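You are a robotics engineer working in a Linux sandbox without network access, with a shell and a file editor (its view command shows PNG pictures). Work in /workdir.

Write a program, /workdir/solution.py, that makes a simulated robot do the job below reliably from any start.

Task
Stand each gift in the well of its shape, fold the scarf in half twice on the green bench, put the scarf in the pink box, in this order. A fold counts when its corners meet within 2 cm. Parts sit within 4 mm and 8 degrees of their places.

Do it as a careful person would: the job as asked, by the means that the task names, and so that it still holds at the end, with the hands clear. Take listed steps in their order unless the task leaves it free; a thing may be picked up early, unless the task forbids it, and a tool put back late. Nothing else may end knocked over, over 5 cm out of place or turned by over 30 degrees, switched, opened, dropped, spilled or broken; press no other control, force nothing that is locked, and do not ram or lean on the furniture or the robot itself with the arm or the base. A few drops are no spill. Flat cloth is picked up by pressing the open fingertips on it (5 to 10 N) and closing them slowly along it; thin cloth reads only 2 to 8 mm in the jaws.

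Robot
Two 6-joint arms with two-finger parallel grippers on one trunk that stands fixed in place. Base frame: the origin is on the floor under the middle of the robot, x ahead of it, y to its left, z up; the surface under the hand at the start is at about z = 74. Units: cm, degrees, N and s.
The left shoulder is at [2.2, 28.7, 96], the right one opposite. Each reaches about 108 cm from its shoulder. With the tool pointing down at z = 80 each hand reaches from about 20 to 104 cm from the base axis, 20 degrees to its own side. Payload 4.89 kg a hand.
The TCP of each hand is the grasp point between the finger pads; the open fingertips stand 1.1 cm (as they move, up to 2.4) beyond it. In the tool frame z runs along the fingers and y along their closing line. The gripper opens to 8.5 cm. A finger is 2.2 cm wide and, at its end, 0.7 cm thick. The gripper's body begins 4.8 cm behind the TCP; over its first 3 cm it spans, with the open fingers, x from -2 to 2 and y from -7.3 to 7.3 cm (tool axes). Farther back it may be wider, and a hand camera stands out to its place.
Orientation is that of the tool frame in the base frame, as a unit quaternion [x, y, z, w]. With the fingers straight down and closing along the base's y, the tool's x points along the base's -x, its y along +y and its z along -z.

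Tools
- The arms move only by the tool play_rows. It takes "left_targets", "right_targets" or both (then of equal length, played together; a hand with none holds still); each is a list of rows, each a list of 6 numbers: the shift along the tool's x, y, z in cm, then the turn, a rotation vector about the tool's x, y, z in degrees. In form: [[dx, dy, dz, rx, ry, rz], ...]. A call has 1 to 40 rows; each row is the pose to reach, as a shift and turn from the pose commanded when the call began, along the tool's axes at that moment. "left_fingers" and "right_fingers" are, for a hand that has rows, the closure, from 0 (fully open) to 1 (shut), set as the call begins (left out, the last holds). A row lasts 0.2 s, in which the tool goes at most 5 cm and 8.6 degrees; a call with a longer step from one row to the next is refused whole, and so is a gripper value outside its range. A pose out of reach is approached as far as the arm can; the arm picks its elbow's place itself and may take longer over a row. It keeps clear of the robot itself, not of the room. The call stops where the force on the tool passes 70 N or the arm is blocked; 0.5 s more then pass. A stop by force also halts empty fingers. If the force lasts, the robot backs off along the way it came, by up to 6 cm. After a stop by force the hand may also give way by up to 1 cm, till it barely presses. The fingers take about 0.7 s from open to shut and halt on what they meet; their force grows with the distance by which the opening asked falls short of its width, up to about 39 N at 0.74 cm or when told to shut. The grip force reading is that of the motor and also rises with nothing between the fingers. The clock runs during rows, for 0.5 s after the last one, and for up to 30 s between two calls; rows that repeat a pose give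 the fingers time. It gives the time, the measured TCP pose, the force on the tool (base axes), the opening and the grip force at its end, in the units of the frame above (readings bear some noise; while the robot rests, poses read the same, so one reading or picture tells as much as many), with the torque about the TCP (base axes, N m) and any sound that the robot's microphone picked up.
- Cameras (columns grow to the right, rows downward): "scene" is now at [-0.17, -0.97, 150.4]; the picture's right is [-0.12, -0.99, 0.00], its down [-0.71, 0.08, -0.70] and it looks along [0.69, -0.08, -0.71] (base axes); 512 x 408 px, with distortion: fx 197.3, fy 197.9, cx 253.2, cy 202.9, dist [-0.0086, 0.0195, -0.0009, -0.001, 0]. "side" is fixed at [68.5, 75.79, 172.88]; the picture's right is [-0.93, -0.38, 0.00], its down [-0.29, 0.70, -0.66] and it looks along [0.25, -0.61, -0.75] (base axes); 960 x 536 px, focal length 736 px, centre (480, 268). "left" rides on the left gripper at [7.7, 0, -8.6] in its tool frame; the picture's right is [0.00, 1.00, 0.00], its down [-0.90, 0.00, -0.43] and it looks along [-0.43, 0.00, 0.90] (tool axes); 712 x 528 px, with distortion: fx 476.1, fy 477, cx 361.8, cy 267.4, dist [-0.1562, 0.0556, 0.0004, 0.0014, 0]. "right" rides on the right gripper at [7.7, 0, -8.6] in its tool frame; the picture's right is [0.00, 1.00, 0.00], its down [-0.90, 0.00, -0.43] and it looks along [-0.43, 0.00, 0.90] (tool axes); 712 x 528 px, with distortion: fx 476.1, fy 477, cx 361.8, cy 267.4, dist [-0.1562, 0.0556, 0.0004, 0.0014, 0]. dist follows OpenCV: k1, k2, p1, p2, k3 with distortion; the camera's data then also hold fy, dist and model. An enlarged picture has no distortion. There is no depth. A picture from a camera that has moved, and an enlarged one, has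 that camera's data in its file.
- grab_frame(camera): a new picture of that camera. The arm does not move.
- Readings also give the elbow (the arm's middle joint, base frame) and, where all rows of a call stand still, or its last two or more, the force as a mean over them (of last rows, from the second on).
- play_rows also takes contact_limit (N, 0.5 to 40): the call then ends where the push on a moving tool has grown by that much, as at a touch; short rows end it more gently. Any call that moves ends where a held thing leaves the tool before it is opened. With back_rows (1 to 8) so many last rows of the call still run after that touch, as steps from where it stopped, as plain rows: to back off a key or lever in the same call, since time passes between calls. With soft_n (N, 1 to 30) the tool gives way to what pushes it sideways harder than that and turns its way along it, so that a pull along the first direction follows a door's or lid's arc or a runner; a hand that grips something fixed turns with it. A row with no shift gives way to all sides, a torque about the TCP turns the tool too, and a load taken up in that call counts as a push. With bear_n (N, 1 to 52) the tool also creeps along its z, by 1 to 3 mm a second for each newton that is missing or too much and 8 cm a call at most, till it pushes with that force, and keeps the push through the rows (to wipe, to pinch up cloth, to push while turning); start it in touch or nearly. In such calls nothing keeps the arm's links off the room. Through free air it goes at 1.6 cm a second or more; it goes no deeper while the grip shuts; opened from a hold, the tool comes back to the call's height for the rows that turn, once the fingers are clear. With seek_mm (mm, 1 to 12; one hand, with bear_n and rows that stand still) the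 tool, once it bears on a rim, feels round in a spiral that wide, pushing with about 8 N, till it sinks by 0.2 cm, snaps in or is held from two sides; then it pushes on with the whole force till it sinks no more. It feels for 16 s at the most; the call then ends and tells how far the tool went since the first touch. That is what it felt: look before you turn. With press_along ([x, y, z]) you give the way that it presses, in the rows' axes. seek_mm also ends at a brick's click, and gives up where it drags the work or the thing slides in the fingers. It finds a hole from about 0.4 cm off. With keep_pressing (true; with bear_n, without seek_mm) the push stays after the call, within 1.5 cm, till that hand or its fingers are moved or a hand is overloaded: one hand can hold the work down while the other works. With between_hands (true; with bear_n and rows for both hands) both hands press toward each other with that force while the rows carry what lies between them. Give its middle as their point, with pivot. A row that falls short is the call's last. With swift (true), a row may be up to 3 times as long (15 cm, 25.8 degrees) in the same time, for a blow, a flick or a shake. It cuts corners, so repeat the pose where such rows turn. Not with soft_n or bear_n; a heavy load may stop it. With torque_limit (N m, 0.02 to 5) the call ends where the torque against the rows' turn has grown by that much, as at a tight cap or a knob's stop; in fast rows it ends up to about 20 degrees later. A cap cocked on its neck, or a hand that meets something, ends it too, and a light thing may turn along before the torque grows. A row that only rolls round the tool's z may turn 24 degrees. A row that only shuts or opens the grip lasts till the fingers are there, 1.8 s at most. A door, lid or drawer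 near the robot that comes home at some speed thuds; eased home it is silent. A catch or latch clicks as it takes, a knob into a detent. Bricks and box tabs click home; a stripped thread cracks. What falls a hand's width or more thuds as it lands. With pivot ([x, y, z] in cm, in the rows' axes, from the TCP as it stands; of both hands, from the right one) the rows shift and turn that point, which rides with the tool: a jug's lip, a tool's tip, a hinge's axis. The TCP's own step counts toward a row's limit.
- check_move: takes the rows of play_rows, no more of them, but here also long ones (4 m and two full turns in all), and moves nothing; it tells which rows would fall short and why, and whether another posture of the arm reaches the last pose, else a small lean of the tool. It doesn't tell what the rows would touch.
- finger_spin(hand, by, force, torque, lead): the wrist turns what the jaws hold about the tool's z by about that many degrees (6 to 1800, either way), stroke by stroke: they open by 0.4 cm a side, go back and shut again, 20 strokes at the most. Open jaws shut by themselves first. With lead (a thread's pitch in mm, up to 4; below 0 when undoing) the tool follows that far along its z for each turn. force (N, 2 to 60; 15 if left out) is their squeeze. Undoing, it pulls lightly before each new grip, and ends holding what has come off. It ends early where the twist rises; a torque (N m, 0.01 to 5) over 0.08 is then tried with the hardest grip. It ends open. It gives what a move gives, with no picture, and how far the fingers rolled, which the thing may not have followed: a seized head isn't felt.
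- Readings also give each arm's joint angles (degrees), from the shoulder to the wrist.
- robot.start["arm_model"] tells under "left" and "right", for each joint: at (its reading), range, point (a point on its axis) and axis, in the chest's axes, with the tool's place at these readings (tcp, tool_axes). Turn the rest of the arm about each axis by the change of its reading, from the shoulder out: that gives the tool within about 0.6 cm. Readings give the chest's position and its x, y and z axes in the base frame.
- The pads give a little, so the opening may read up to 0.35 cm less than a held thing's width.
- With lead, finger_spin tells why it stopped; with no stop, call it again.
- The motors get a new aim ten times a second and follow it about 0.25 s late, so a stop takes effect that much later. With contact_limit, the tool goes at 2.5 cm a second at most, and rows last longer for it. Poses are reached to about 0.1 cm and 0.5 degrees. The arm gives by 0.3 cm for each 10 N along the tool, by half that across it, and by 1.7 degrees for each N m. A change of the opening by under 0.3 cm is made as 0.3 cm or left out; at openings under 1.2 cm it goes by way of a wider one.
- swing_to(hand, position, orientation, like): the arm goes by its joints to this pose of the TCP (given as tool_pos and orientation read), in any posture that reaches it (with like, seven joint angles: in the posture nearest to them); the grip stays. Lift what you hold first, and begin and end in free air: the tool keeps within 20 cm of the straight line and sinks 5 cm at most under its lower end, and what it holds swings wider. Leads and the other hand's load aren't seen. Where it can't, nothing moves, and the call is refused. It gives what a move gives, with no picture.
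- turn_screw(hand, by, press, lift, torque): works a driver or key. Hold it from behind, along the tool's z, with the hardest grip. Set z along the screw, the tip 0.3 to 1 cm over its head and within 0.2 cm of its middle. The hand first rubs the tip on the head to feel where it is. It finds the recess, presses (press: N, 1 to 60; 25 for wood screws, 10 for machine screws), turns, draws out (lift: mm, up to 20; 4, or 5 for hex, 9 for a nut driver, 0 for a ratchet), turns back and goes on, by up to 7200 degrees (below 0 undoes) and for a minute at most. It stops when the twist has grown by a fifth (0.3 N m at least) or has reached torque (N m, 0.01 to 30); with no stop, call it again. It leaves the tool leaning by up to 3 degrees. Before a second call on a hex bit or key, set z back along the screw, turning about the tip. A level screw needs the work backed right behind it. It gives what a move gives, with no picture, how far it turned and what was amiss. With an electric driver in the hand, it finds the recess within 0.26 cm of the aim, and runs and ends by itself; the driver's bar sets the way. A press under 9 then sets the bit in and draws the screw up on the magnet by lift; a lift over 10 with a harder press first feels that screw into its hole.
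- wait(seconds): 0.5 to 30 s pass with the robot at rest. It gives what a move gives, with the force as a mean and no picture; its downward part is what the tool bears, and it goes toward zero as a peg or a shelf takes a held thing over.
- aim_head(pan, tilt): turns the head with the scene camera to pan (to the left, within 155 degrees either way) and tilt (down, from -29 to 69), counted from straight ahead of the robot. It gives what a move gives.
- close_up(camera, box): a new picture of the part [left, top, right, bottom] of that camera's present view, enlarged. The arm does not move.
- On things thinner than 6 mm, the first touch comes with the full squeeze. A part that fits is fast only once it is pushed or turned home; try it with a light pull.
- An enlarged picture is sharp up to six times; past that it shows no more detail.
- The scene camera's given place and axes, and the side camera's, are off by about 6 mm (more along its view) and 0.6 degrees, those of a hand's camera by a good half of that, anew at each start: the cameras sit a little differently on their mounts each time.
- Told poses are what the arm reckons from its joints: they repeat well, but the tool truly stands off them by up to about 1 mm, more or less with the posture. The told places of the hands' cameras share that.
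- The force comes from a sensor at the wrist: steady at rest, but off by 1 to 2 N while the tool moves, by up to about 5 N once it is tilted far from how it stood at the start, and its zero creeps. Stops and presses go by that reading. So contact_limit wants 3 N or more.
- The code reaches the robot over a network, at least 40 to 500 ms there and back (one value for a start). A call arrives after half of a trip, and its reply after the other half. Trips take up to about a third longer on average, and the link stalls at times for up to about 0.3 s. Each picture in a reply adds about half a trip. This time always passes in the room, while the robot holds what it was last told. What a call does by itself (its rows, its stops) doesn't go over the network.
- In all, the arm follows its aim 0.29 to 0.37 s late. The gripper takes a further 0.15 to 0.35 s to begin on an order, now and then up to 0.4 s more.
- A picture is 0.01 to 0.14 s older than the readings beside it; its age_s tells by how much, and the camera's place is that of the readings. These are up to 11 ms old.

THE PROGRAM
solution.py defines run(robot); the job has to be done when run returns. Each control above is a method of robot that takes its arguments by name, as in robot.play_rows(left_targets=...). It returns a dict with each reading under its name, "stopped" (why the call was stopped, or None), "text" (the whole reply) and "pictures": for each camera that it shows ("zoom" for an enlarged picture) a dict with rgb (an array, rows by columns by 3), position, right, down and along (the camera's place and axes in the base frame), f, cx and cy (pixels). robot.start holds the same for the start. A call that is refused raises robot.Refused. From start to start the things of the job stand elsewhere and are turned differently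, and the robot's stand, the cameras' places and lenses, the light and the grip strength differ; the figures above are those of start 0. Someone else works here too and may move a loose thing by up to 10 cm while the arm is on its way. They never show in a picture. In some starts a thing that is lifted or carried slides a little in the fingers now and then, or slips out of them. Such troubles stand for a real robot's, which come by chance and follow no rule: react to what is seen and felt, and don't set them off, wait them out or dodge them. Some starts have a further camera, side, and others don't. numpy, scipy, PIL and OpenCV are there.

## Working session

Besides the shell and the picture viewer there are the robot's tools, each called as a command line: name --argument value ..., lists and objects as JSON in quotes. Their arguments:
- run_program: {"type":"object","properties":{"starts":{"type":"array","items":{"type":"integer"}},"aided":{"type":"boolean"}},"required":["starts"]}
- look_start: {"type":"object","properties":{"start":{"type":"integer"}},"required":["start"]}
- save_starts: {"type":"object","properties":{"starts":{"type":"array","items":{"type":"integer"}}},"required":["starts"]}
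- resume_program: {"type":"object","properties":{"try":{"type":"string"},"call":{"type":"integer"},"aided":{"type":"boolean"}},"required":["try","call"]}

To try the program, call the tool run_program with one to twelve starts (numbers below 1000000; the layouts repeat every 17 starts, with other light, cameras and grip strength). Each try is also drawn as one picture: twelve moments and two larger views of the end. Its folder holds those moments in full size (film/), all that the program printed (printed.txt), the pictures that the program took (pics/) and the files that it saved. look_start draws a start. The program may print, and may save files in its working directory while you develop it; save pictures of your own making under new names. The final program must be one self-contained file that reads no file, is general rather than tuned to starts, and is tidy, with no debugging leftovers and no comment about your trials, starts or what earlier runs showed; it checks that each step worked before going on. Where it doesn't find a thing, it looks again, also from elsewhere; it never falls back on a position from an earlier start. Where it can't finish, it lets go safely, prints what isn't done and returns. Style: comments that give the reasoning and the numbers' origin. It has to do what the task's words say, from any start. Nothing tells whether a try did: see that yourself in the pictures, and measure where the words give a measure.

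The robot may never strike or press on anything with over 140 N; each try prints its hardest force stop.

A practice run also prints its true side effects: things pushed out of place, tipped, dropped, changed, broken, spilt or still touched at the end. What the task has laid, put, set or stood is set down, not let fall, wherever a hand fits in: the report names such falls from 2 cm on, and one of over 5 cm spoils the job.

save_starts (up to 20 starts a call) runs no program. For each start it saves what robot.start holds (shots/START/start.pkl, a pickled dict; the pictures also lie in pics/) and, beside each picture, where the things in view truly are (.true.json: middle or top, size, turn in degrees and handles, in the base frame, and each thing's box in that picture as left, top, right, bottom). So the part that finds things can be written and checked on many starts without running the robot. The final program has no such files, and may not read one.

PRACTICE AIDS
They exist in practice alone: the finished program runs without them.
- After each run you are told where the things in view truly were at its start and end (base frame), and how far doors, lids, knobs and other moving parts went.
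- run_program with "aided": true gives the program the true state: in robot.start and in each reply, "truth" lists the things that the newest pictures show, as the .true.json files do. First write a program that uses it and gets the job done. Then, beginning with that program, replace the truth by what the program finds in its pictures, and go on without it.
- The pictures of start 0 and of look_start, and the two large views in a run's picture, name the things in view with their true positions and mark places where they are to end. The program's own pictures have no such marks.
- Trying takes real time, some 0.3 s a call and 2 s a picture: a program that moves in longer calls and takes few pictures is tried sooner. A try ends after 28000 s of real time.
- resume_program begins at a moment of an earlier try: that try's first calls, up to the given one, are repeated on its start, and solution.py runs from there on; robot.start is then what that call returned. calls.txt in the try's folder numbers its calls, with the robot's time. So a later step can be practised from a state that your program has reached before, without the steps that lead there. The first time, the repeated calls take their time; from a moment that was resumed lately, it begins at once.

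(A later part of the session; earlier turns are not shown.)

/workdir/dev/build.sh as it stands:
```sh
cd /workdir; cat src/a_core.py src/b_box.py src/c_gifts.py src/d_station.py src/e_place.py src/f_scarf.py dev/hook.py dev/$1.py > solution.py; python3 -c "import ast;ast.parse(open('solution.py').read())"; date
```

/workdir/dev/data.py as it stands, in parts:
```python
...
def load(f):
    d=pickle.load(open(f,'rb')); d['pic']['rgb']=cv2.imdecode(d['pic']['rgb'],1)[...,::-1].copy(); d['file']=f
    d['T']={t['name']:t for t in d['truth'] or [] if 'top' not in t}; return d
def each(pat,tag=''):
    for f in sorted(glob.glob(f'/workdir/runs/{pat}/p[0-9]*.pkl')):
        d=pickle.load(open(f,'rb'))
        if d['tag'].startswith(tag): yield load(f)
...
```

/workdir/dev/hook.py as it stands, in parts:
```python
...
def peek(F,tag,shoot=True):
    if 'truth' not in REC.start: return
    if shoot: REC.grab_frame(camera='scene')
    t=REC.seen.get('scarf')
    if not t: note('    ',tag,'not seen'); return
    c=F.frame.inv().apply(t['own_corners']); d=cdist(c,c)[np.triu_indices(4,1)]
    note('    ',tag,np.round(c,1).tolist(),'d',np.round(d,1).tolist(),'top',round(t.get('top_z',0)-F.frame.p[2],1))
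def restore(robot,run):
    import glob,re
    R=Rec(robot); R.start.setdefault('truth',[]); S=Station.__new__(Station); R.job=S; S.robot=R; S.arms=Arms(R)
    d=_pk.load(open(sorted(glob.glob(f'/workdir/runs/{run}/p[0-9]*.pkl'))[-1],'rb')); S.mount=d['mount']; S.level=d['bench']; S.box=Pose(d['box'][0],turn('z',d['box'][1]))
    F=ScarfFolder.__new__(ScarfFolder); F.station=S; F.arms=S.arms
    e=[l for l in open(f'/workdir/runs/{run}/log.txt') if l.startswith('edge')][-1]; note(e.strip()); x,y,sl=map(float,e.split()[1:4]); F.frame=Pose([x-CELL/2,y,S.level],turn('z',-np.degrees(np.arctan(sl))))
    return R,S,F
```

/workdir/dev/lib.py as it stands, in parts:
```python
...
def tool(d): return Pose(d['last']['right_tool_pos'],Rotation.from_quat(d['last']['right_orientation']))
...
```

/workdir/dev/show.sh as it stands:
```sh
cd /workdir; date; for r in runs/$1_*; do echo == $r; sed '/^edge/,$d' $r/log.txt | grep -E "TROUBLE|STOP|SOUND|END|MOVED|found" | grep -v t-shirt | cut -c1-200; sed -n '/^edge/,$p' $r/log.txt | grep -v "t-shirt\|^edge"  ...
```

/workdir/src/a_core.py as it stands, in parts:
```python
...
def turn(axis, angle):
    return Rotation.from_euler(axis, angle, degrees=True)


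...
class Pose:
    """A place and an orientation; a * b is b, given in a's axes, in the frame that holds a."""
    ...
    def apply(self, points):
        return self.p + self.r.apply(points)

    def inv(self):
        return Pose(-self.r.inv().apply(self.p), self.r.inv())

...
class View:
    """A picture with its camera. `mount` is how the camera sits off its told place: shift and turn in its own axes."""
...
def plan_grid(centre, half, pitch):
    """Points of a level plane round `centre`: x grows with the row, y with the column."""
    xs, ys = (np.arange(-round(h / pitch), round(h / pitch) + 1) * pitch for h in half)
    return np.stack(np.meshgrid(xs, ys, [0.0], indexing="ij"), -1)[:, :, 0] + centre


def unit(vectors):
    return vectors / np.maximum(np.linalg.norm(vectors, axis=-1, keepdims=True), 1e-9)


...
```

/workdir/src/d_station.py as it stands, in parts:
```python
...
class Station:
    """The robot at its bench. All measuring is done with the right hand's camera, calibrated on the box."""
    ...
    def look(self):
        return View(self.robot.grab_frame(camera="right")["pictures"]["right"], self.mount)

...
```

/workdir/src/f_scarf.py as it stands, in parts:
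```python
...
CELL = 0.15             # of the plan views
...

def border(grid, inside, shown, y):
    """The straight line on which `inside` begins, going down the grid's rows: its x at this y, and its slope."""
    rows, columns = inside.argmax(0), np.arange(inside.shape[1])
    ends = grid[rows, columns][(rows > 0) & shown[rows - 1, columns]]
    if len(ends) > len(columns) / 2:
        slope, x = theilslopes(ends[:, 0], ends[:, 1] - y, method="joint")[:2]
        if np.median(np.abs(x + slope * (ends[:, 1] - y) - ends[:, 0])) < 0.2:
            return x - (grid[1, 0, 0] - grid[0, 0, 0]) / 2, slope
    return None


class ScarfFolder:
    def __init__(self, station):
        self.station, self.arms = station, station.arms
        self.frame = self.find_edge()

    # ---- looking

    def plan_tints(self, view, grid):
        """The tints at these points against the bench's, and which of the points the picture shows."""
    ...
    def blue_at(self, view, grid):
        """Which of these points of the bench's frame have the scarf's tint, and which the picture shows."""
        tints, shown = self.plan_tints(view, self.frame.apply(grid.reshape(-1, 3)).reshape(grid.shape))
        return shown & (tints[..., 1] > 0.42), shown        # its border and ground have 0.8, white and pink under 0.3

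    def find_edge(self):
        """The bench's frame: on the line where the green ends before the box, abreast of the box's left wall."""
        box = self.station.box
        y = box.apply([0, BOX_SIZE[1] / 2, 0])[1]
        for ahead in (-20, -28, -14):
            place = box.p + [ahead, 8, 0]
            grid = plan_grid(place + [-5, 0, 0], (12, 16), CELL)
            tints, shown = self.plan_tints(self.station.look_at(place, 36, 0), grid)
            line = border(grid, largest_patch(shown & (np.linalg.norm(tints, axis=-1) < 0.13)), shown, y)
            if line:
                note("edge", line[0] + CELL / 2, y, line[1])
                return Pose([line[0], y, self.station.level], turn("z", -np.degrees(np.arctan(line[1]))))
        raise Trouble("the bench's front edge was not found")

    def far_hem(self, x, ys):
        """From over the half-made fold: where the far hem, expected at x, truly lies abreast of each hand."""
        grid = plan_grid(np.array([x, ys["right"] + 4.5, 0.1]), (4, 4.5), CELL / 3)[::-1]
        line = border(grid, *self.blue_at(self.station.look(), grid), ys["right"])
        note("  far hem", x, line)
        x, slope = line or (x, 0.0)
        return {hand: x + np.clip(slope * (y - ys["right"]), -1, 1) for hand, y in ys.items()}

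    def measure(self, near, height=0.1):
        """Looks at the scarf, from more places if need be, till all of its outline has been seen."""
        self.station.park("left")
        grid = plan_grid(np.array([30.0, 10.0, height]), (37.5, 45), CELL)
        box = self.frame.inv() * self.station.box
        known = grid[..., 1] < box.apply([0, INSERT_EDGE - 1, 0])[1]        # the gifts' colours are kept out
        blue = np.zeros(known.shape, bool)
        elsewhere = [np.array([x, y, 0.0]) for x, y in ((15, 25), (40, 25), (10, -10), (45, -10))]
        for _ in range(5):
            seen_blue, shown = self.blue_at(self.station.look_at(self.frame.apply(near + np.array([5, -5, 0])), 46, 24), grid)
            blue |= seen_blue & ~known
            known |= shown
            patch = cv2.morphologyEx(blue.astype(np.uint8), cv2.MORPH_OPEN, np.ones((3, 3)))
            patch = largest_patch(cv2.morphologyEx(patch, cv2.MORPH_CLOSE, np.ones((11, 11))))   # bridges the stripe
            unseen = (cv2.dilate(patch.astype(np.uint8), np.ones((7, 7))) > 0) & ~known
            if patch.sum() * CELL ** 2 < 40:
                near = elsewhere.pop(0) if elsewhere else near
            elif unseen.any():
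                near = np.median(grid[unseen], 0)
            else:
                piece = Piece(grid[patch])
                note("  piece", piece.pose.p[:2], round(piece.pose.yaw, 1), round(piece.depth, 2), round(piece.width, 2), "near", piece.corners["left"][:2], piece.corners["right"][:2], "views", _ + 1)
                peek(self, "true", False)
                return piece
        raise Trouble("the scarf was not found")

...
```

run_program --starts '[1735,1740]' --aided true

```text
start 1735: the program ran to its end; ended at 534 s after 346 calls; force stops 0; side effects: none; picture: runs/036_start1735/film.png
truly, at the start (base frame, cm): ring box middle [62.0, -3.7, 75.5], turned 144.0 degrees; scent bottle middle [60.1, -14.9, 76.2], turned -123.0 degrees; pill box middle [65.7, -15.8, 75.2], turned 114.0 degrees; lipstick case middle [64.2, -24.0, 77.2], turned 21.0 degrees; scarf ring middle [66.7, -38.5, 75.2], turned -24.0 degrees; brooch box middle [78.7, -48.4, 75.4], turned -71.0 degrees; locket box middle [63.7, -32.2, 75.3], turned -20.0 degrees; scarf middle [78.0, 26.6, 74.1], its own corners [[57.7, 41.4, 74.0], [62.6, 6.6, 74.0], [98.3, 11.5, 74.0], [93.3, 46.6, 74.0]], 100% lying open; green bench top [92.7, -12.5, 74.0], turned -90.0 degrees; pink box top [84.0, -12.5, 74.4], turned -90.0 degrees
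truly, at the end (base frame, cm): ring box middle [92.7, -27.8, 76.7], turned -180.0 degrees; scent bottle middle [60.1, -14.9, 76.2], turned -123.0 degrees; pill box middle [87.0, -27.9, 77.0], turned 108.0 degrees; lipstick case middle [64.2, -24.0, 77.2], turned 21.0 degrees; scarf ring middle [66.7, -38.5, 75.2], turned -24.0 degrees; brooch box middle [78.7, -48.4, 75.4], turned -71.0 degrees; locket box middle [63.7, -32.2, 75.3], turned -20.0 degrees; scarf middle [82.6, -13.3, 74.9], its own corners [[89.7, -22.0, 75.1], [90.0, -21.6, 75.2], [91.1, -21.1, 75.0], [88.8, -22.3, 74.8]], 24% lying open; green bench top [92.7, -12.5, 74.0], turned -90.0 degrees; pink box top [84.0, -12.5, 74.4], turned -90.0 degrees; pink box middle [84.0, -18.5, 75.5], turned -90.0 degrees; folded teal t-shirt middle [78.6, 67.9, 79.2], turned -91.0 degrees; folded teal t-shirt middle [79.4, 67.3, 77.1], turned -89.0 degrees
truly, parts that move: ink pad lid turns from 0 (shut) to 175 (open) degrees: -0 at the start, -0 to -0 on the way, -0 at the end

start 1740: the program ran to its end; ended at 535 s after 338 calls; force stops 0; side effects: none; picture: runs/036_start1740/film.png
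truly, at the start (base frame, cm): ring box middle [65.3, -10.7, 75.5], turned 174.0 degrees; scent bottle middle [70.2, -31.9, 76.2], turned -101.0 degrees; pill box middle [67.3, 0.8, 75.2], turned -22.0 degrees; lipstick case middle [85.9, -52.0, 77.2], turned -56.0 degrees; scarf ring middle [71.1, -17.8, 75.2], turned -174.0 degrees; brooch box middle [69.2, -24.6, 75.4], turned -159.0 degrees; locket box middle [71.6, -12.8, 75.3], turned 158.0 degrees; scarf middle [90.9, 19.1, 74.1], its own corners [[72.3, 35.9, 74.0], [73.5, 0.8, 74.0], [109.5, 2.0, 74.0], [108.3, 37.4, 74.0]], 100% lying open; green bench top [97.7, -17.5, 74.0], turned -90.0 degrees; pink box top [89.0, -17.5, 74.4], turned -90.0 degrees; pink box middle [89.0, -23.5, 75.5], turned -90.0 degrees; folded teal t-shirt middle [83.6, 62.9, 79.2], turned -91.0 degrees; folded teal t-shirt middle [84.4, 62.3, 77.1], turned -89.0 degrees; folded teal t-shirt middle [84.2, 62.7, 75.0], turned -89.0 degrees
truly, at the end (base frame, cm): ring box middle [97.6, -33.0, 76.7], turned 180.0 degrees; scent bottle middle [94.7, -38.2, 77.3], turned -90.0 degrees; pill box middle [91.8, -32.9, 76.4], turned -22.0 degrees; lipstick case middle [89.0, -38.3, 78.4], turned -90.0 degrees; scarf ring middle [86.1, -32.9, 76.4], turned -174.0 degrees; brooch box middle [83.2, -38.2, 76.5], turned -90.0 degrees; locket box middle [80.3, -32.8, 76.5], turned -91.0 degrees; scarf middle [87.9, -18.0, 75.0], its own corners [[95.5, -26.7, 74.4], [94.9, -25.5, 75.1], [95.7, -25.4, 76.7], [93.8, -26.8, 74.4]], 23% lying open; green bench top [97.7, -17.5, 74.0], turned -90.0 degrees; pink box top [89.0, -17.6, 74.4], turned -90.0 degrees; pink box middle [89.0, -23.6, 75.5], turned -90.0 degrees; folded teal t-shirt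 middle [83.6, 62.9, 79.2], turned -91.0 degrees
truly, parts that move: ink pad lid turns from 0 (shut) to 175 (open) degrees: -0 at the start, -0 to -0 on the way, -0 at the end
```

```bash
cd /workdir; sh dev/show.sh 036; cat runs/036_start1735/log.txt | sed '/^edge/,$d' | cut -c1-220
```

```text
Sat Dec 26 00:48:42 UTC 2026
== runs/036_start1735
   STOP call 55 84.9 stopped in row 27 (right hand): the held thing left the tool; the commanded pose is now the measured one
TROUBLE a move was stopped: stopped in row 27 (right hand): the held thing left the tool; the commanded pose is now the measured one
  found pill box [ 87.24 -28.71  76.19] 0.44 err [ 0.24 -0.81  0.39] tilt 33
TROUBLE the pill box is not where it was seen
  found pill box [ 78.41 -33.3   76.19] 0.47 err [-8.59 -5.4   0.39] tilt 33
TROUBLE the pill box is not where it was seen
  found pill box [ 77.8  -33.54  76.19] 0.49 err [-9.2  -5.64  0.39] tilt 33
TROUBLE the pill box is not where it was seen
  found pill box [ 77.77 -33.57  76.19] 0.48 err [-9.23 -5.67  0.39] tilt 33
TROUBLE the pill box is not where it was seen
  found pill box [ 77.78 -33.58  76.19] 0.47 err [-9.22 -5.68  0.39] tilt 33
TROUBLE the pill box is not where it was seen
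  found pill box [ 77.77 -33.57  76.19] 0.48 err [-9.23 -5.67  0.39] tilt 33
TROUBLE the pill box is not where it was seen
  found pill box [ 77.75 -33.39  76.19] 0.44 err [-9.25 -5.49  0.39] tilt 33
TROUBLE the pill box is not where it was seen
  found pill box [ 77.78 -33.54  76.19] 0.46 err [-9.22 -5.64  0.39] tilt 33
TROUBLE the pill box is not where it was seen
  found pill box [ 77.74 -33.56  76.19] 0.48 err [-9.26 -5.66  0.39] tilt 33
TROUBLE the pill box is not where it was seen
  found pill box [ 77.75 -33.57  76.19] 0.49 err [-9.25 -5.67  0.39] tilt 33
TROUBLE the pill box is not where it was seen
  found pill box [ 77.75 -33.59  76.19] 0.48 err [-9.25 -5.69  0.39] tilt 33
TROUBLE the pill box is not where it was seen
  found pill box [ 77.81 -33.56  76.19] 0.48 err [-9.19 -5.66  0.39] tilt 33
TROUBLE the pill box is not where it was seen
  found pill box [ 77.72 -33.58  76.19] 0.47 err [-9.28 -5.68  0.39] tilt 33
TROUBLE the pill box is not where it was seen
END 303.4 ['pill box', 'scarf ring', 'locket box', 'brooch box', 'scent bottle', 'lipstick case']
  piece [20.94 26.73] 8.3 36.99 35.47 near [ 0.14 41.41] [5.19 6.67] views 2
     true [[0.2, 41.6, 0.0], [5.1, 6.8, 0.0], [40.8, 11.7, 0.0], [35.8, 46.8, 0.0]] d [35.1, 50.4, 36.0, 36.0, 50.4, 35.5] top 1.5
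  slid None [([1.6, 0.5, 4.1], ([ 0.06,  0.03, -0.01])), ([0.6, 0.8, 4.6], ([-0.  ,  0.06, -0.01]))]
  piece [15.45 22.45] 0.0 36.15 35.85 near [-2.62 40.38] [-2.32  4.68] views 2
     true [[-2.3, 40.5, -0.7], [-2.2, 4.8, -0.9], [33.4, 4.5, 0.0], [33.6, 40.5, 0.0]] d [35.7, 50.7, 35.9, 35.6, 50.6, 36.0] top 0.5
  hem [(0.16, [2.0, -1.4, -1.0], ([ 0.01,  0.03, -0.02])), (0.16, [1.3, 4.1, -0.7], ([ 0.09,  0.04, -0.  ]))]
     gripped [[-1.8, 40.5, 0.2], [-2.0, 4.9, 0.8], [33.4, 4.5, 0.0], [33.5, 40.5, 0.0]] d [35.6, 50.3, 35.3, 35.4, 50.3, 36.0] top 0.8
  far hem 20.310997196394627 ((19.985997196394628), (0.0))
     top [[4.1, 40.5, 14.1], [4.0, 4.8, 14.8], [20.0, 3.9, 0.0], [20.6, 39.9, 0.0]] d [35.7, 42.3, 21.7, 21.8, 41.6, 36.0] top 14.8
     over [[19.5, 40.6, 1.5], [19.3, 5.0, 2.1], [20.0, 4.0, 0.0], [20.8, 40.0, 0.0]] d [35.6, 36.6, 2.1, 2.4, 35.1, 36.0] top 2.1
  piece [11.82 22.3 ] 1.1 17.97 36.74 near [ 2.72 40.48] [3.7  4.04] views 1
     true [[20.3, 40.5, 0.7], [20.9, 5.0, 0.4], [20.0, 4.0, 0.0], [20.8, 40.0, 0.0]] d [35.5, 36.5, 1.0, 1.4, 35.0, 36.0] top 1.7
FOLD 1 375.2 266
  slid None [([1.0, 0.7, 3.5], ([ 0.05,  0.06, -0.01])), ([-0.4, -2.0, 5.7], ([ 0.07, -0.04, -0.03]))]
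  piece [16.12 22.69] 0.8 36.81 18.19 near [-1.91 31.2 ] [-2.15 13.48] views 2
     true [[34.0, 13.9, 0.8], [-1.3, 13.6, 0.4], [-2.2, 14.4, -0.2], [33.5, 13.7, 0.0]] d [35.3, 36.2, 1.0, 1.3, 34.8, 35.7] top 1.6
  hem [(0.16, [2.4, -1.4, -2.1], ([-0.01, -0.03, -0.05])), (0.16, [3.4, 4.7, 3.5], ([0.14, 0.03, 0.22]))]
     gripped [[33.9, 14.0, 0.8], [-1.0, 13.7, 1.1], [-1.7, 14.5, 1.5], [33.4, 13.7, 0.0]] d [34.9, 35.6, 1.0, 1.1, 34.4, 35.1] top 1.5
  far hem 20.060997196394627 ((19.658069268466704), (0.018018018018017636))
     top [[19.5, 13.4, 0.7], [4.0, 13.7, 14.0], [3.7, 14.5, 14.9], [18.8, 13.0, 0.0]] d [20.4, 21.3, 1.1, 1.2, 20.4, 21.3] top 14.9
     over [[20.2, 13.3, 0.0], [19.0, 13.6, 1.5], [19.0, 14.4, 2.6], [19.3, 12.9, 0.0]] d [1.9, 3.1, 1.0, 1.4, 1.7, 3.0] top 3.0
  piece [13.05 22.52] 0.0 18.15 18.9 near [ 3.98 31.97] [ 4.12 13.68] views 1
     true [[20.3, 13.3, 0.1], [20.7, 13.8, 0.6], [21.6, 14.6, 1.1], [19.3, 12.9, 0.0]] d [0.8, 2.1, 1.1, 1.3, 1.8, 3.1] top 2.5
FOLD 2 447.0 304
  slid None [([0.3, 0.8, 3.4], ([ 0.04, -0.16, -0.34])), ([5.0, -0.3, 13.1], ([ 0.25,  0.2 , -0.12]))]
  piece [ 7.2  22.98] 0.6 18.6 18.16 near [-1.6  31.81] [-1.99 13.8 ] views 1
     true [[-1.7, 15.2, 0.1], [-1.4, 14.8, 0.3], [-0.7, 13.9, 0.7], [-2.1, 16.2, -0.2]] d [0.5, 1.7, 1.1, 1.2, 1.6, 2.8] top 2.2
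TURNED 474.7 316
  slid None [([1.5, -0.2, 2.9], ([ 0.03, -0.03, -0.06])), ([2.4, 2.4, 4.6], ([ 0.05, -0.06, -0.06]))]
  piece [ 6.75 22.75] 0.6 18.6 18.31 near [-2.05 31.51] [-2.44 13.5 ] views 1
     true [[-2.2, 14.9, 0.0], [-1.9, 14.5, 0.1], [-1.2, 13.5, 0.5], [-2.5, 15.9, -0.4]] d [0.5, 1.8, 1.1, 1.3, 1.6, 2.9] top 2.2
  hem [(0.23, [2.2, 3.8, 2.2], ([ 0.04, -0.02,  0.12]))]
     gripped [[-1.8, 15.0, 1.5], [-1.6, 14.6, 1.4], [-1.1, 13.5, 1.1], [-1.9, 16.0, 1.6]] d [0.5, 1.7, 1.0, 1.2, 1.4, 2.7] top 2.2
     hang [[5.7, 20.0, 26.8], [6.0, 19.7, 26.6], [6.7, 18.7, 26.8], [5.3, 20.8, 26.4]] d [0.5, 1.6, 1.0, 1.2, 1.3, 2.6] top 26.8
     laid [[32.3, -19.6, 3.6], [32.5, -19.5, 3.5], [33.6, -19.0, 3.1], [31.4, -19.7, 3.8]] d [0.2, 1.5, 0.9, 1.3, 1.2, 2.4] top 3.8
  piece [ 25.18 -12.68] -2.8 17.76 18.38 near [17.29 -3.16] [ 15.95 -21.31] views 1
     true [[32.2, -21.8, 1.1], [32.5, -21.4, 1.2], [33.6, -20.9, 1.0], [31.3, -22.1, 0.8]] d [0.5, 1.7, 1.0, 1.2, 1.4, 2.6] top 3.0
DONE 533.6
== runs/036_start1740
   MOVED brooch box [69.2, -24.6, 75.4] [73.0, -19.5, 75.4] 0 call 133 pic 24
TROUBLE the jaws do not read the width of the brooch box
  found brooch box [ 73.05 -19.55  73.98] 0.62 err [ 0.05 -0.05 -0.07] tilt 0
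END 287.7 []
  piece [28.88 24.21] 1.8 37.26 35.52 near [ 9.74 41.05] [10.92  5.94] views 2
     true [[9.7, 41.1, 0.0], [10.9, 6.0, 0.0], [46.9, 7.2, 0.0], [45.7, 42.6, 0.0]] d [35.1, 50.3, 36.0, 36.0, 50.5, 35.4] top 1.5
  slid None [([1.6, -0.4, 4.1], ([ 0.06, -0.  , -0.03])), ([1.6, 0.2, 5.0], ([ 0.04, -0.03,  0.  ]))]
  piece [15.45 22.45] 0.0 35.85 35.85 near [-2.47 40.38] [-2.18  4.68] views 2
     true [[-2.4, 40.4, -0.7], [-2.1, 4.8, -1.0], [33.3, 4.5, 0.0], [33.4, 40.4, 0.0]] d [35.6, 50.6, 35.8, 35.4, 50.3, 35.9] top 0.5
  hem [(0.16, [1.7, -1.8, 0.2], ([-0.01,  0.09, -0.01])), (0.16, [4.3, 0.8, 1.7], ([0.03, 0.06, 0.01]))]
     gripped [[-2.2, 40.3, 0.5], [-1.4, 4.9, 0.6], [32.9, 4.2, 0.0], [33.4, 40.2, 0.0]] d [35.4, 50.4, 35.6, 34.3, 49.6, 36.0] top 0.8
  far hem 20.310997196394627 ((18.977997196394632), (0.04))
     top [[3.9, 40.3, 14.7], [4.0, 4.9, 14.3], [18.9, 3.4, 0.0], [20.2, 39.4, 0.0]] d [35.4, 42.5, 22.0, 20.7, 40.7, 36.0] top 14.9
     over [[19.3, 40.3, 2.1], [18.3, 5.0, 1.7], [18.9, 3.4, 0.0], [20.4, 39.4, 0.0]] d [35.3, 37.0, 2.5, 2.4, 34.5, 36.0] top 2.5
  piece [11.91 21.99] -0.6 18.26 36.94 near [ 3.09 40.4 ] [2.61 3.95] views 1
     true [[20.3, 40.1, 0.7], [19.8, 4.9, 0.7], [18.9, 3.4, 0.0], [20.4, 39.4, 0.0]] d [35.2, 36.7, 1.0, 1.9, 34.5, 36.0] top 1.5
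FOLD 1 367.5 257
  slid None [([0.1, 1.8, 3.9], ([ 0.13,  0.09, -0.04])), ([0.7, -1.5, 5.6], ([ 0.05, -0.08, -0.04]))]
  piece [16.22 22.91] 1.4 37.45 18.24 near [-2.09 31.48] [-2.3  14.49] views 2
     true [[34.3, 14.5, 0.6], [-0.9, 14.3, 0.7], [-2.3, 15.1, -0.3], [33.6, 14.5, 0.0]] d [35.2, 36.6, 0.9, 1.9, 34.5, 35.9] top 1.5
  hem [(0.16, [1.3, -1.2, -0.2], ([-0.  , -0.01,  0.01])), (0.16, [5.3, 0.6, 4.5], ([0.05, 0.01, 0.2 ]))]
     gripped [[34.1, 14.4, 0.6], [-0.9, 14.7, 0.6], [-1.9, 15.2, 1.3], [33.3, 14.4, 0.0]] d [35.0, 36.0, 1.0, 1.3, 34.2, 35.2] top 1.5
  far hem 20.060997196394627 ((19.903644255218154), (0.01960784313725472))
     top [[20.0, 13.7, 0.6], [4.0, 14.9, 13.5], [3.6, 15.2, 14.8], [18.8, 13.5, 0.0]] d [20.6, 21.7, 1.4, 1.4, 20.1, 21.3] top 14.8
     over [[20.9, 13.8, 0.1], [19.2, 14.9, 1.0], [19.3, 15.2, 2.4], [19.2, 13.5, 0.0]] d [2.2, 3.1, 1.7, 1.4, 1.7, 2.9] top 3.9
  piece [13.05 22.83] 0.0 18.45 18.6 near [ 4.88 31.22] [ 3.98 13.53] views 1
     true [[20.9, 13.8, 0.1], [20.0, 15.0, 1.0], [21.3, 15.5, 1.9], [19.2, 13.5, 0.0]] d [1.7, 2.5, 1.7, 1.7, 2.0, 3.5] top 3.9
FOLD 2 441.6 295
  slid None [([-0.3, 1.1, 3.3], ([ 0.02, -0.17, -0.33])), ([6.0, -1.5, 12.9], ([ 0.38,  0.17, -0.11]))]
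   STOP call 303 462.1 stopped in row 3 (right hand): the held thing left the tool; the commanded pose is now the measured one
  piece [ 6.76 23.18] 3.7 18.43 18.33 near [-2.36 31.71] [-1.68 13.51] views 1
     true [[-1.6, 14.4, -0.3], [-0.6, 15.1, 0.9], [-0.2, 13.7, 1.9], [-1.9, 16.1, -0.3]] d [1.7, 2.7, 1.7, 1.8, 2.0, 3.7] top 2.9
TURNED 471.9 308
  slid None [([-0.2, 1.6, 3.3], ([-0.05, -0.01, -0.06])), ([1.9, 2.2, 4.2], ([0.12, 0.01, 0.  ]))]
  piece [ 6.48 22.88] 2.4 18.4 18.47 near [-2.44 31.64] [-2.06 13.3 ] views 1
     true [[-2.0, 14.3, -0.2], [-1.1, 15.0, 0.9], [-0.9, 13.6, 1.9], [-2.2, 16.1, -0.4]] d [1.6, 2.5, 1.8, 1.7, 2.0, 3.6] top 2.7
  hem [(0.2, [4.5, 1.3, 4.2], ([0.04, 0.03, 0.18]))]
     gripped [[-1.6, 14.4, 1.4], [-0.8, 14.7, 1.0], [-0.9, 13.2, 1.3], [-1.7, 16.1, 1.5]] d [0.9, 1.4, 1.7, 1.5, 1.7, 3.0] top 2.7
     hang [[5.9, 19.1, 26.7], [6.2, 19.1, 25.7], [6.8, 18.1, 26.6], [5.2, 20.5, 25.9]] d [1.0, 1.3, 1.8, 1.5, 1.7, 3.0] top 26.7
     laid [[32.8, -19.4, 3.2], [32.5, -19.0, 2.4], [33.5, -18.1, 3.0], [31.2, -19.4, 3.3]] d [0.9, 1.5, 1.6, 1.5, 1.6, 2.7] top 3.9
  piece [ 25.39 -12.83] -4.3 18.46 17.95 near [18.36 -4.08] [ 15.59 -20.89] views 1
     true [[32.9, -21.5, 0.4], [32.3, -20.3, 1.1], [33.1, -20.2, 2.7], [31.2, -21.6, 0.4]] d [1.5, 2.6, 1.7, 1.8, 1.8, 3.3] top 3.5
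DONE 535.0
cal [ 83.97 -18.55  73.99] 0.31235783606596496 [-0.01 -0.13 -0.19  0.06 -0.03  0.47] 0.9819915254237288 73.99
  hover ring box 0.6 [-0.05  0.1   0.  ] err [ 0.01 -0.07 -0.01] tilt 0
ring box t 40.3 3.6 -36 0
  grip 3.59 0.48 [0.07 0.   3.6 ] err [ 0.07 -0.04 -0.01] tilt 0
  slid 0.02 0.54 err [ 0.05 -0.1  -0.05] tilt 1
  in 0 0 True [-0.    0.02  0.01] [0.0, 0.1, 1.2]
  sits ring box 0.6 [-0.06 -0.3   0.  ] 0.0 err [-0.04 -0.36 -0.01] tilt 0
  hover pill box 0.58 [0.05 0.   0.  ] err [ 0.13 -0.05 -0.01] tilt 0
pill box t 72.0 3.2 0 0
  grip 3.17 0.52 [0.04 0.   3.56] err [ 0.08 -0.07 -0.01] tilt 0
   STOP call 55 84.9 stopped in row 27 (right hand): the held thing left the tool; the commanded pose is now the measured one
TROUBLE a move was stopped: stopped in row 27 (right hand): the held thing left the tool; the commanded pose is now the measured one
  found pill box [ 87.24 -28.71  76.19] 0.44 err [ 0.24 -0.81  0.39] tilt 33
  hover pill box 0.37 [-0.52  0.72  0.  ] err [-0.27 -0.1   0.39] tilt 33
TROUBLE the pill box is not where it was seen
  found pill box [ 78.41 -33.3   76.19] 0.47 err [-8.59 -5.4   0.39] tilt 33
  hover pill box 0.34 [-0.57  0.83  0.  ] err [-9.16 -4.57  0.39] tilt 33
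TROUBLE the pill box is not where it was seen
  found pill box [ 77.8  -33.54  76.19] 0.49 err [-9.2  -5.64  0.39] tilt 33
  hover pill box 0.32 [-0.15  0.97  0.  ] err [-9.35 -4.67  0.39] tilt 33
TROUBLE the pill box is not where it was seen
  found pill box [ 77.77 -33.57  76.19] 0.48 err [-9.23 -5.67  0.39] tilt 33
  hover pill box 0.33 [-0.2   1.02  0.  ] err [-9.43 -4.65  0.39] tilt 33
TROUBLE the pill box is not where it was seen
  found pill box [ 77.78 -33.58  76.19] 0.47 err [-9.22 -5.68  0.39] tilt 33
  hover pill box 0.33 [-0.13  1.    0.  ] err [-9.35 -4.68  0.39] tilt 33
TROUBLE the pill box is not where it was seen
  found pill box [ 77.77 -33.57  76.19] 0.48 err [-9.23 -5.67  0.39] tilt 33
  hover pill box 0.33 [0.02 0.97 0.  ] err [-9.21 -4.71  0.39] tilt 33
TROUBLE the pill box is not where it was seen
  found pill box [ 77.75 -33.39  76.19] 0.44 err [-9.25 -5.49  0.39] tilt 33
  hover pill box 0.32 [0.02 0.92 0.  ] err [-9.23 -4.58  0.39] tilt 33
TROUBLE the pill box is not where it was seen
  found pill box [ 77.78 -33.54  76.19] 0.46 err [-9.22 -5.64  0.39] tilt 33
  hover pill box 0.34 [-0.13  0.95  0.  ] err [-9.35 -4.69  0.39] tilt 33
TROUBLE the pill box is not where it was seen
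  found pill box [ 77.74 -33.56  76.19] 0.48 err [-9.26 -5.66  0.39] tilt 33
  hover pill box 0.33 [-0.12  0.98  0.  ] err [-9.38 -4.68  0.39] tilt 33
TROUBLE the pill box is not where it was seen
  found pill box [ 77.75 -33.57  76.19] 0.49 err [-9.25 -5.67  0.39] tilt 33
  hover pill box 0.32 [-0.1   1.07  0.  ] err [-9.35 -4.6   0.39] tilt 33
TROUBLE the pill box is not where it was seen
  found pill box [ 77.75 -33.59  76.19] 0.48 err [-9.25 -5.69  0.39] tilt 33
  hover pill box 0.33 [-0.12  1.02  0.  ] err [-9.37 -4.67  0.39] tilt 33
TROUBLE the pill box is not where it was seen
  found pill box [ 77.81 -33.56  76.19] 0.48 err [-9.19 -5.66  0.39] tilt 33
  hover pill box 0.33 [-0.18  1.    0.  ] err [-9.37 -4.66  0.39] tilt 33
TROUBLE the pill box is not where it was seen
  found pill box [ 77.72 -33.58  76.19] 0.47 err [-9.28 -5.68  0.39] tilt 33
  hover pill box 0.34 [-0.08  1.02  0.  ] err [-9.36 -4.66  0.39] tilt 33
TROUBLE the pill box is not where it was seen
END 303.4 ['pill box', 'scarf ring', 'locket box', 'brooch box', 'scent bottle', 'lipstick case']
```

View /workdir/runs/036_start1735/film.png

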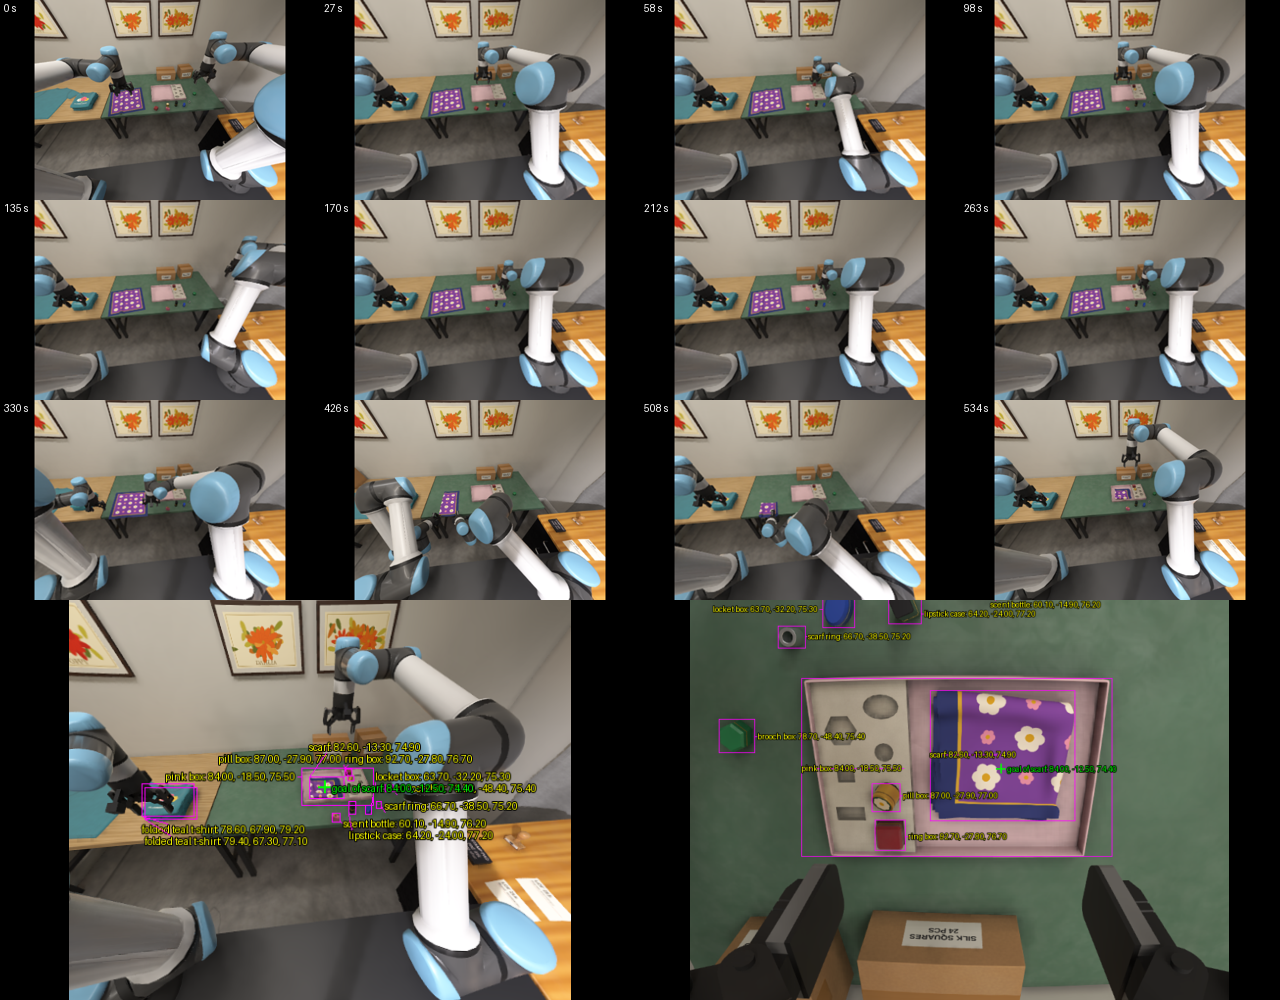

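```bash
cd /workdir; cat dev/lib.py dev/data.py; python3 - <<'E'
import pickle,glob,cv2,numpy as np
ims=[]
for run in ('036_start1735','036_start1740'):
    row=[]
    for f in sorted(glob.glob(f'runs/{run}/p[0-9]*.pkl')):
        d=pickle.load(open(f,'rb'))
        if 'far_hem' in d['tag']:
            print(f,d['call'],d['tag']); row.append(cv2.imdecode(d['pic']['rgb'],1))
    ims.append(np.hstack(row))
cv2.imwrite('v/a.png',np.vstack(ims))
E
grep -n "" runs/036_start1740/calls.txt | sed -n '228,300p' | cut -c1-110
```

```text
import sys; sys.path.insert(0,'/workdir/dev'); from data import *
for f in ('a_core','b_box','c_gifts'): exec(open(f'/workdir/src/{f}.py').read())
np.set_printoptions(precision=2,suppress=True,linewidth=200)
G={g.name:g for g in GIFTS}
def true_pose(t):
    c=np.array(t['centre']); return Pose([c[0],c[1],t['foot_top_z'][0]],turn('z',t['yaw']+90))
def tool(d): return Pose(d['last']['right_tool_pos'],Rotation.from_quat(d['last']['right_orientation']))
RUNS=[r.split('/')[-1] for r in sorted(glob.glob('/workdir/runs/020*'))+['019_start0']]
def boxof(r):
    for d in each(r,'box'): 
        c=d['T']['pink box']['centre']; return Pose([c[0],c[1],74]),d
import pickle,glob,cv2,numpy as np
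def load(f):
    d=pickle.load(open(f,'rb')); d['pic']['rgb']=cv2.imdecode(d['pic']['rgb'],1)[...,::-1].copy(); d['file']=f
    d['T']={t['name']:t for t in d['truth'] or [] if 'top' not in t}; return d
def each(pat,tag=''):
    for f in sorted(glob.glob(f'/workdir/runs/{pat}/p[0-9]*.pkl')):
        d=pickle.load(open(f,'rb'))
        if d['tag'].startswith(tag): yield load(f)
def sheet(ims,cols,w,out='/workdir/v/a.png'):
    h=int(w*ims[0].shape[0]/ims[0].shape[1]); ims=[cv2.resize(i,(w,h),interpolation=cv2.INTER_AREA) for i in ims]; ims+=[ims[0]*0]*(-len(ims)%cols)
    cv2.imwrite(out,np.vstack([np.hstack(ims[i:i+cols]) for i in range(0,len(ims),cols)])[...,::-1])
runs/036_start1735/p052.pkl 258 far_hem fold first_fold
runs/036_start1735/p058.pkl 296 far_hem fold second_fold
runs/036_start1740/p044.pkl 249 far_hem fold first_fold
runs/036_start1740/p050.pkl 287 far_hem fold second_fold
228:228 321.6 s play_rows
229:229 321.8 s check_move
230:230 321.9 s check_move
231:231 324.7 s play_rows
232:232 324.8 s grab_frame
233:233 325.0 s check_move
234:234 325.1 s check_move
235:235 325.3 s check_move
236:236 325.4 s check_move
237:237 327.4 s play_rows
238:238 327.5 s grab_frame
239:239 331.5 s play_rows
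240:240 335.3 s play_rows
241:241 336.9 s play_rows
242:242 338.5 s play_rows
243:243 340.1 s play_rows
244:244 342.4 s play_rows
245:245 344.6 s play_rows
246:246 344.7 s grab_frame
247:247 347.6 s play_rows
248:248 350.8 s play_rows
249:249 350.9 s grab_frame
250:250 354.6 s play_rows
251:251 354.8 s grab_frame
252:252 357.5 s play_rows
253:253 359.7 s play_rows
254:254 363.6 s play_rows
255:255 363.7 s check_move
256:256 367.5 s play_rows
257:257 367.6 s grab_frame
258:258 371.6 s play_rows
259:259 374.6 s play_rows
260:260 376.2 s play_rows
261:261 377.9 s play_rows
262:262 379.9 s play_rows
263:263 382.2 s play_rows
264:264 387.4 s play_rows
265:265 389.5 s play_rows
266:266 393.3 s play_rows
267:267 393.4 s check_move
268:268 393.5 s check_move
269:269 396.4 s play_rows
270:270 396.5 s grab_frame
271:271 396.7 s check_move
272:272 396.9 s check_move
273:273 397.0 s check_move
274:274 397.1 s check_move
275:275 398.9 s play_rows
276:276 399.0 s grab_frame
277:277 403.0 s play_rows
278:278 407.0 s play_rows
279:279 408.6 s play_rows
280:280 410.3 s play_rows
281:281 411.9 s play_rows
282:282 414.3 s play_rows
283:283 416.5 s play_rows
284:284 416.6 s grab_frame
285:285 419.5 s play_rows
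286:286 422.7 s play_rows
287:287 422.9 s grab_frame
288:288 426.6 s play_rows
289:289 426.7 s grab_frame
290:290 429.7 s play_rows
291:291 432.9 s play_rows
292:292 436.7 s play_rows
293:293 436.8 s check_move
294:294 441.6 s play_rows
295:295 441.7 s grab_frame
296:296 445.6 s play_rows
297:297 449.0 s play_rows
298:298 450.6 s play_rows
299:299 452.3 s play_rows
300:300 453.9 s play_rows
```

View /workdir/v/a.png

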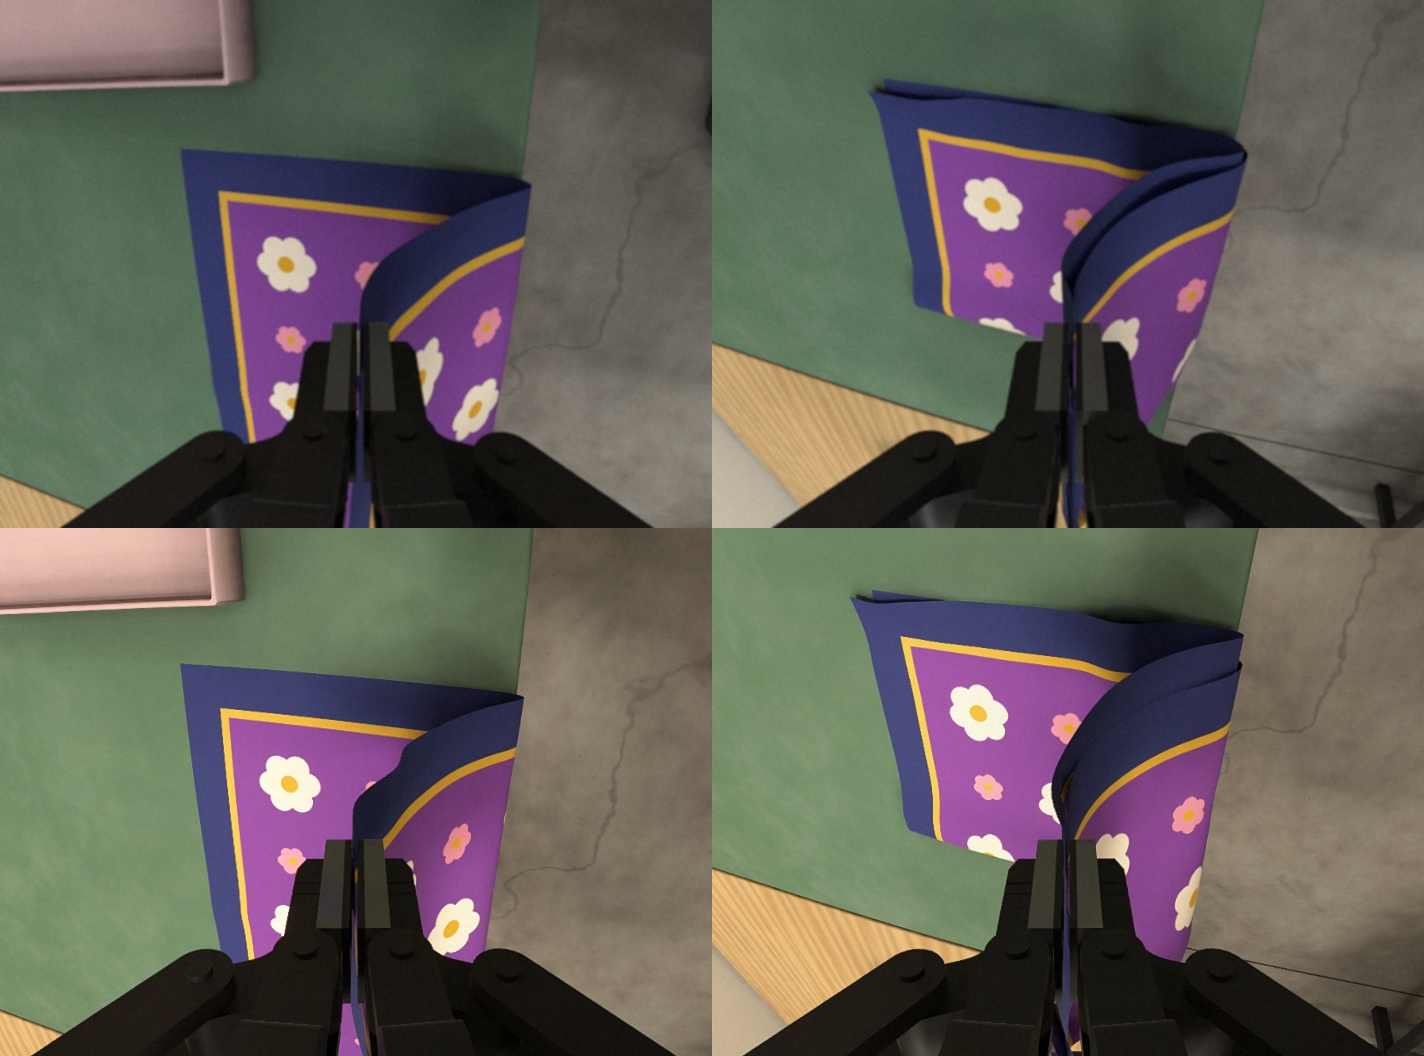

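```bash
cd /workdir; python3 - <<'E'
import re
s=open('src/f_scarf.py').read()
a=s.index('def border(');b=s.index('class ScarfFolder')
s=s[:a]+'''def border(grid, inside, shown):
    """The straight line on which `inside` begins, going down the grid's rows: a point and a direction, or None."""
    rows, columns = inside.argmax(0), np.arange(inside.shape[1])
    clear = (rows > 0) & shown[rows - 1, columns]
    if clear.sum() > len(columns) / 2:
        slope, first = theilslopes(rows[clear] - 0.5, columns[clear], method="joint")[:2]
        down, across = grid[1, 0] - grid[0, 0], grid[0, 1] - grid[0, 0]
        if np.median(np.abs(first + slope * columns - rows + 0.5)[clear]) * np.linalg.norm(down) < 0.2:
            return grid[0, 0] + first * down, unit(across + slope * down)
    return None


def frame_on(line, y):
    """The frame with its y axis on this line and its origin at this y."""
    point, way = line
    return Pose(point + way * (y - point[1]) / way[1], turn("z", -np.degrees(np.arctan(way[0] / way[1]))))


'''+s[b:]
s=s.replace('''shown & (np.linalg.norm(tints, axis=-1) < 0.13)), shown, y)
            if line:
                note("edge", line[0] + CELL / 2, y, line[1])
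                return Pose([line[0], y, self.station.level], turn("z", -np.degrees(np.arctan(line[1]))))''','''shown & (np.linalg.norm(tints, axis=-1) < 0.13)), shown)
            if line:
                note("edge", frame_on(line, y).p[0] + CELL / 2, y, line[1][0] / line[1][1])
                return frame_on(line, y)''')
a=s.index('    def far_hem(');b=s.index('    def measure(')
s=s[:a]+'''    def far_corner(self, expected):
        """From over the half-made fold: the far right corner, as a frame with its y axis along the far hem."""
        view = self.station.look()
        grids = (plan_grid(expected + [0, 7.5, 0], (4, 6), CELL / 3)[::-1],
                 plan_grid(expected + [-4.5, 0, 0], (2.5, 3.5), CELL / 3).swapaxes(0, 1))
        hem, side = (border(grid, *self.blue_at(view, grid)) for grid in grids)
        note("  far corner", expected, hem, side)
        if not (hem and side):
            return Pose(expected)
        return frame_on(hem, side[0][1] + side[1][1] * (expected[0] - side[0][0]) / side[1][0])

'''+s[b:]
open('src/f_scarf.py','w').write(s)
E
cat > dev/t3.py <<'E'
exec(open('/workdir/dev/lib.py').read())
for f in ('d_station','f_scarf'): exec(open(f'/workdir/src/{f}.py').read())
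def note(*a): pass
for run in sorted(glob.glob('/workdir/runs/03[2-9]*')):
    run=run.split('/')[-1]
    try: e=[l for l in open(f'/workdir/runs/{run}/log.txt') if l.startswith('edge')][-1]
    except Exception: continue
    x,y,sl=map(float,e.split()[1:4])
    for d in each(run,'far_'):
        S=Station.__new__(Station); S.look=lambda: View(d['pic'],d['mount'])
        F=ScarfFolder.__new__(ScarfFolder); F.station=S; F.frame=Pose([x-CELL/2,y,d['bench']],turn('z',-np.degrees(np.arctan(sl))))
        ty=F.frame.inv().apply(tool(d).apply([0,0,2.44]))[1]
        c=F.far_corner(np.array([20.2,ty-1.6,0.1])); t=F.frame.inv().apply(d['T']['scarf']['own_corners'])
        print(run,d['tag'][-11:],'ty',round(ty-1.6,2),c.p[:2],round(c.yaw,1),c.apply([0,36,0])[:2] if 'first' in d['tag'] else '',[list(np.round(p,2)) for p in t if p[2]<3].__repr__().replace('np.float64',''))
E
python3 dev/t3.py
```

```text
032_start1706  first_fold ty 4.23 [20.23  4.35] 0.2 [20.08 40.35] [[(20.29), (4.34), (0.01)], [(20.29), (40.34), (0.01)]]
035_start1723  first_fold ty 4.29 [19.57  4.22] 0.0 [19.57 40.22] [[(19.62), (4.25), (0.0)], [(19.72), (40.25), (0.0)]]
035_start1723 second_fold ty 13.46 [18.7  15.07] 2.3  [[(18.92), (14.85), (0.1)], [(18.12), (15.55), (0.0)]]
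036_start1735  first_fold ty 4.64 [19.95  4.01] -0.5 [20.28 40.01] [[(19.96), (3.9), (0.01)], [(20.56), (39.9), (0.01)]]
036_start1735 second_fold ty 13.55 [19.58 12.91] -1.3  [[(19.46), (13.4), (0.71)], [(18.76), (13.0), (0.01)]]
036_start1740  first_fold ty 4.57 [18.86  3.33] -2.3 [20.28 39.3 ] [[(18.91), (3.39), (0.02)], [(20.21), (39.39), (0.02)]]
036_start1740 second_fold ty 14.55 [19.8  13.39] -1.6  [[(20.01), (13.69), (0.62)], [(18.81), (13.49), (0.02)]]
```

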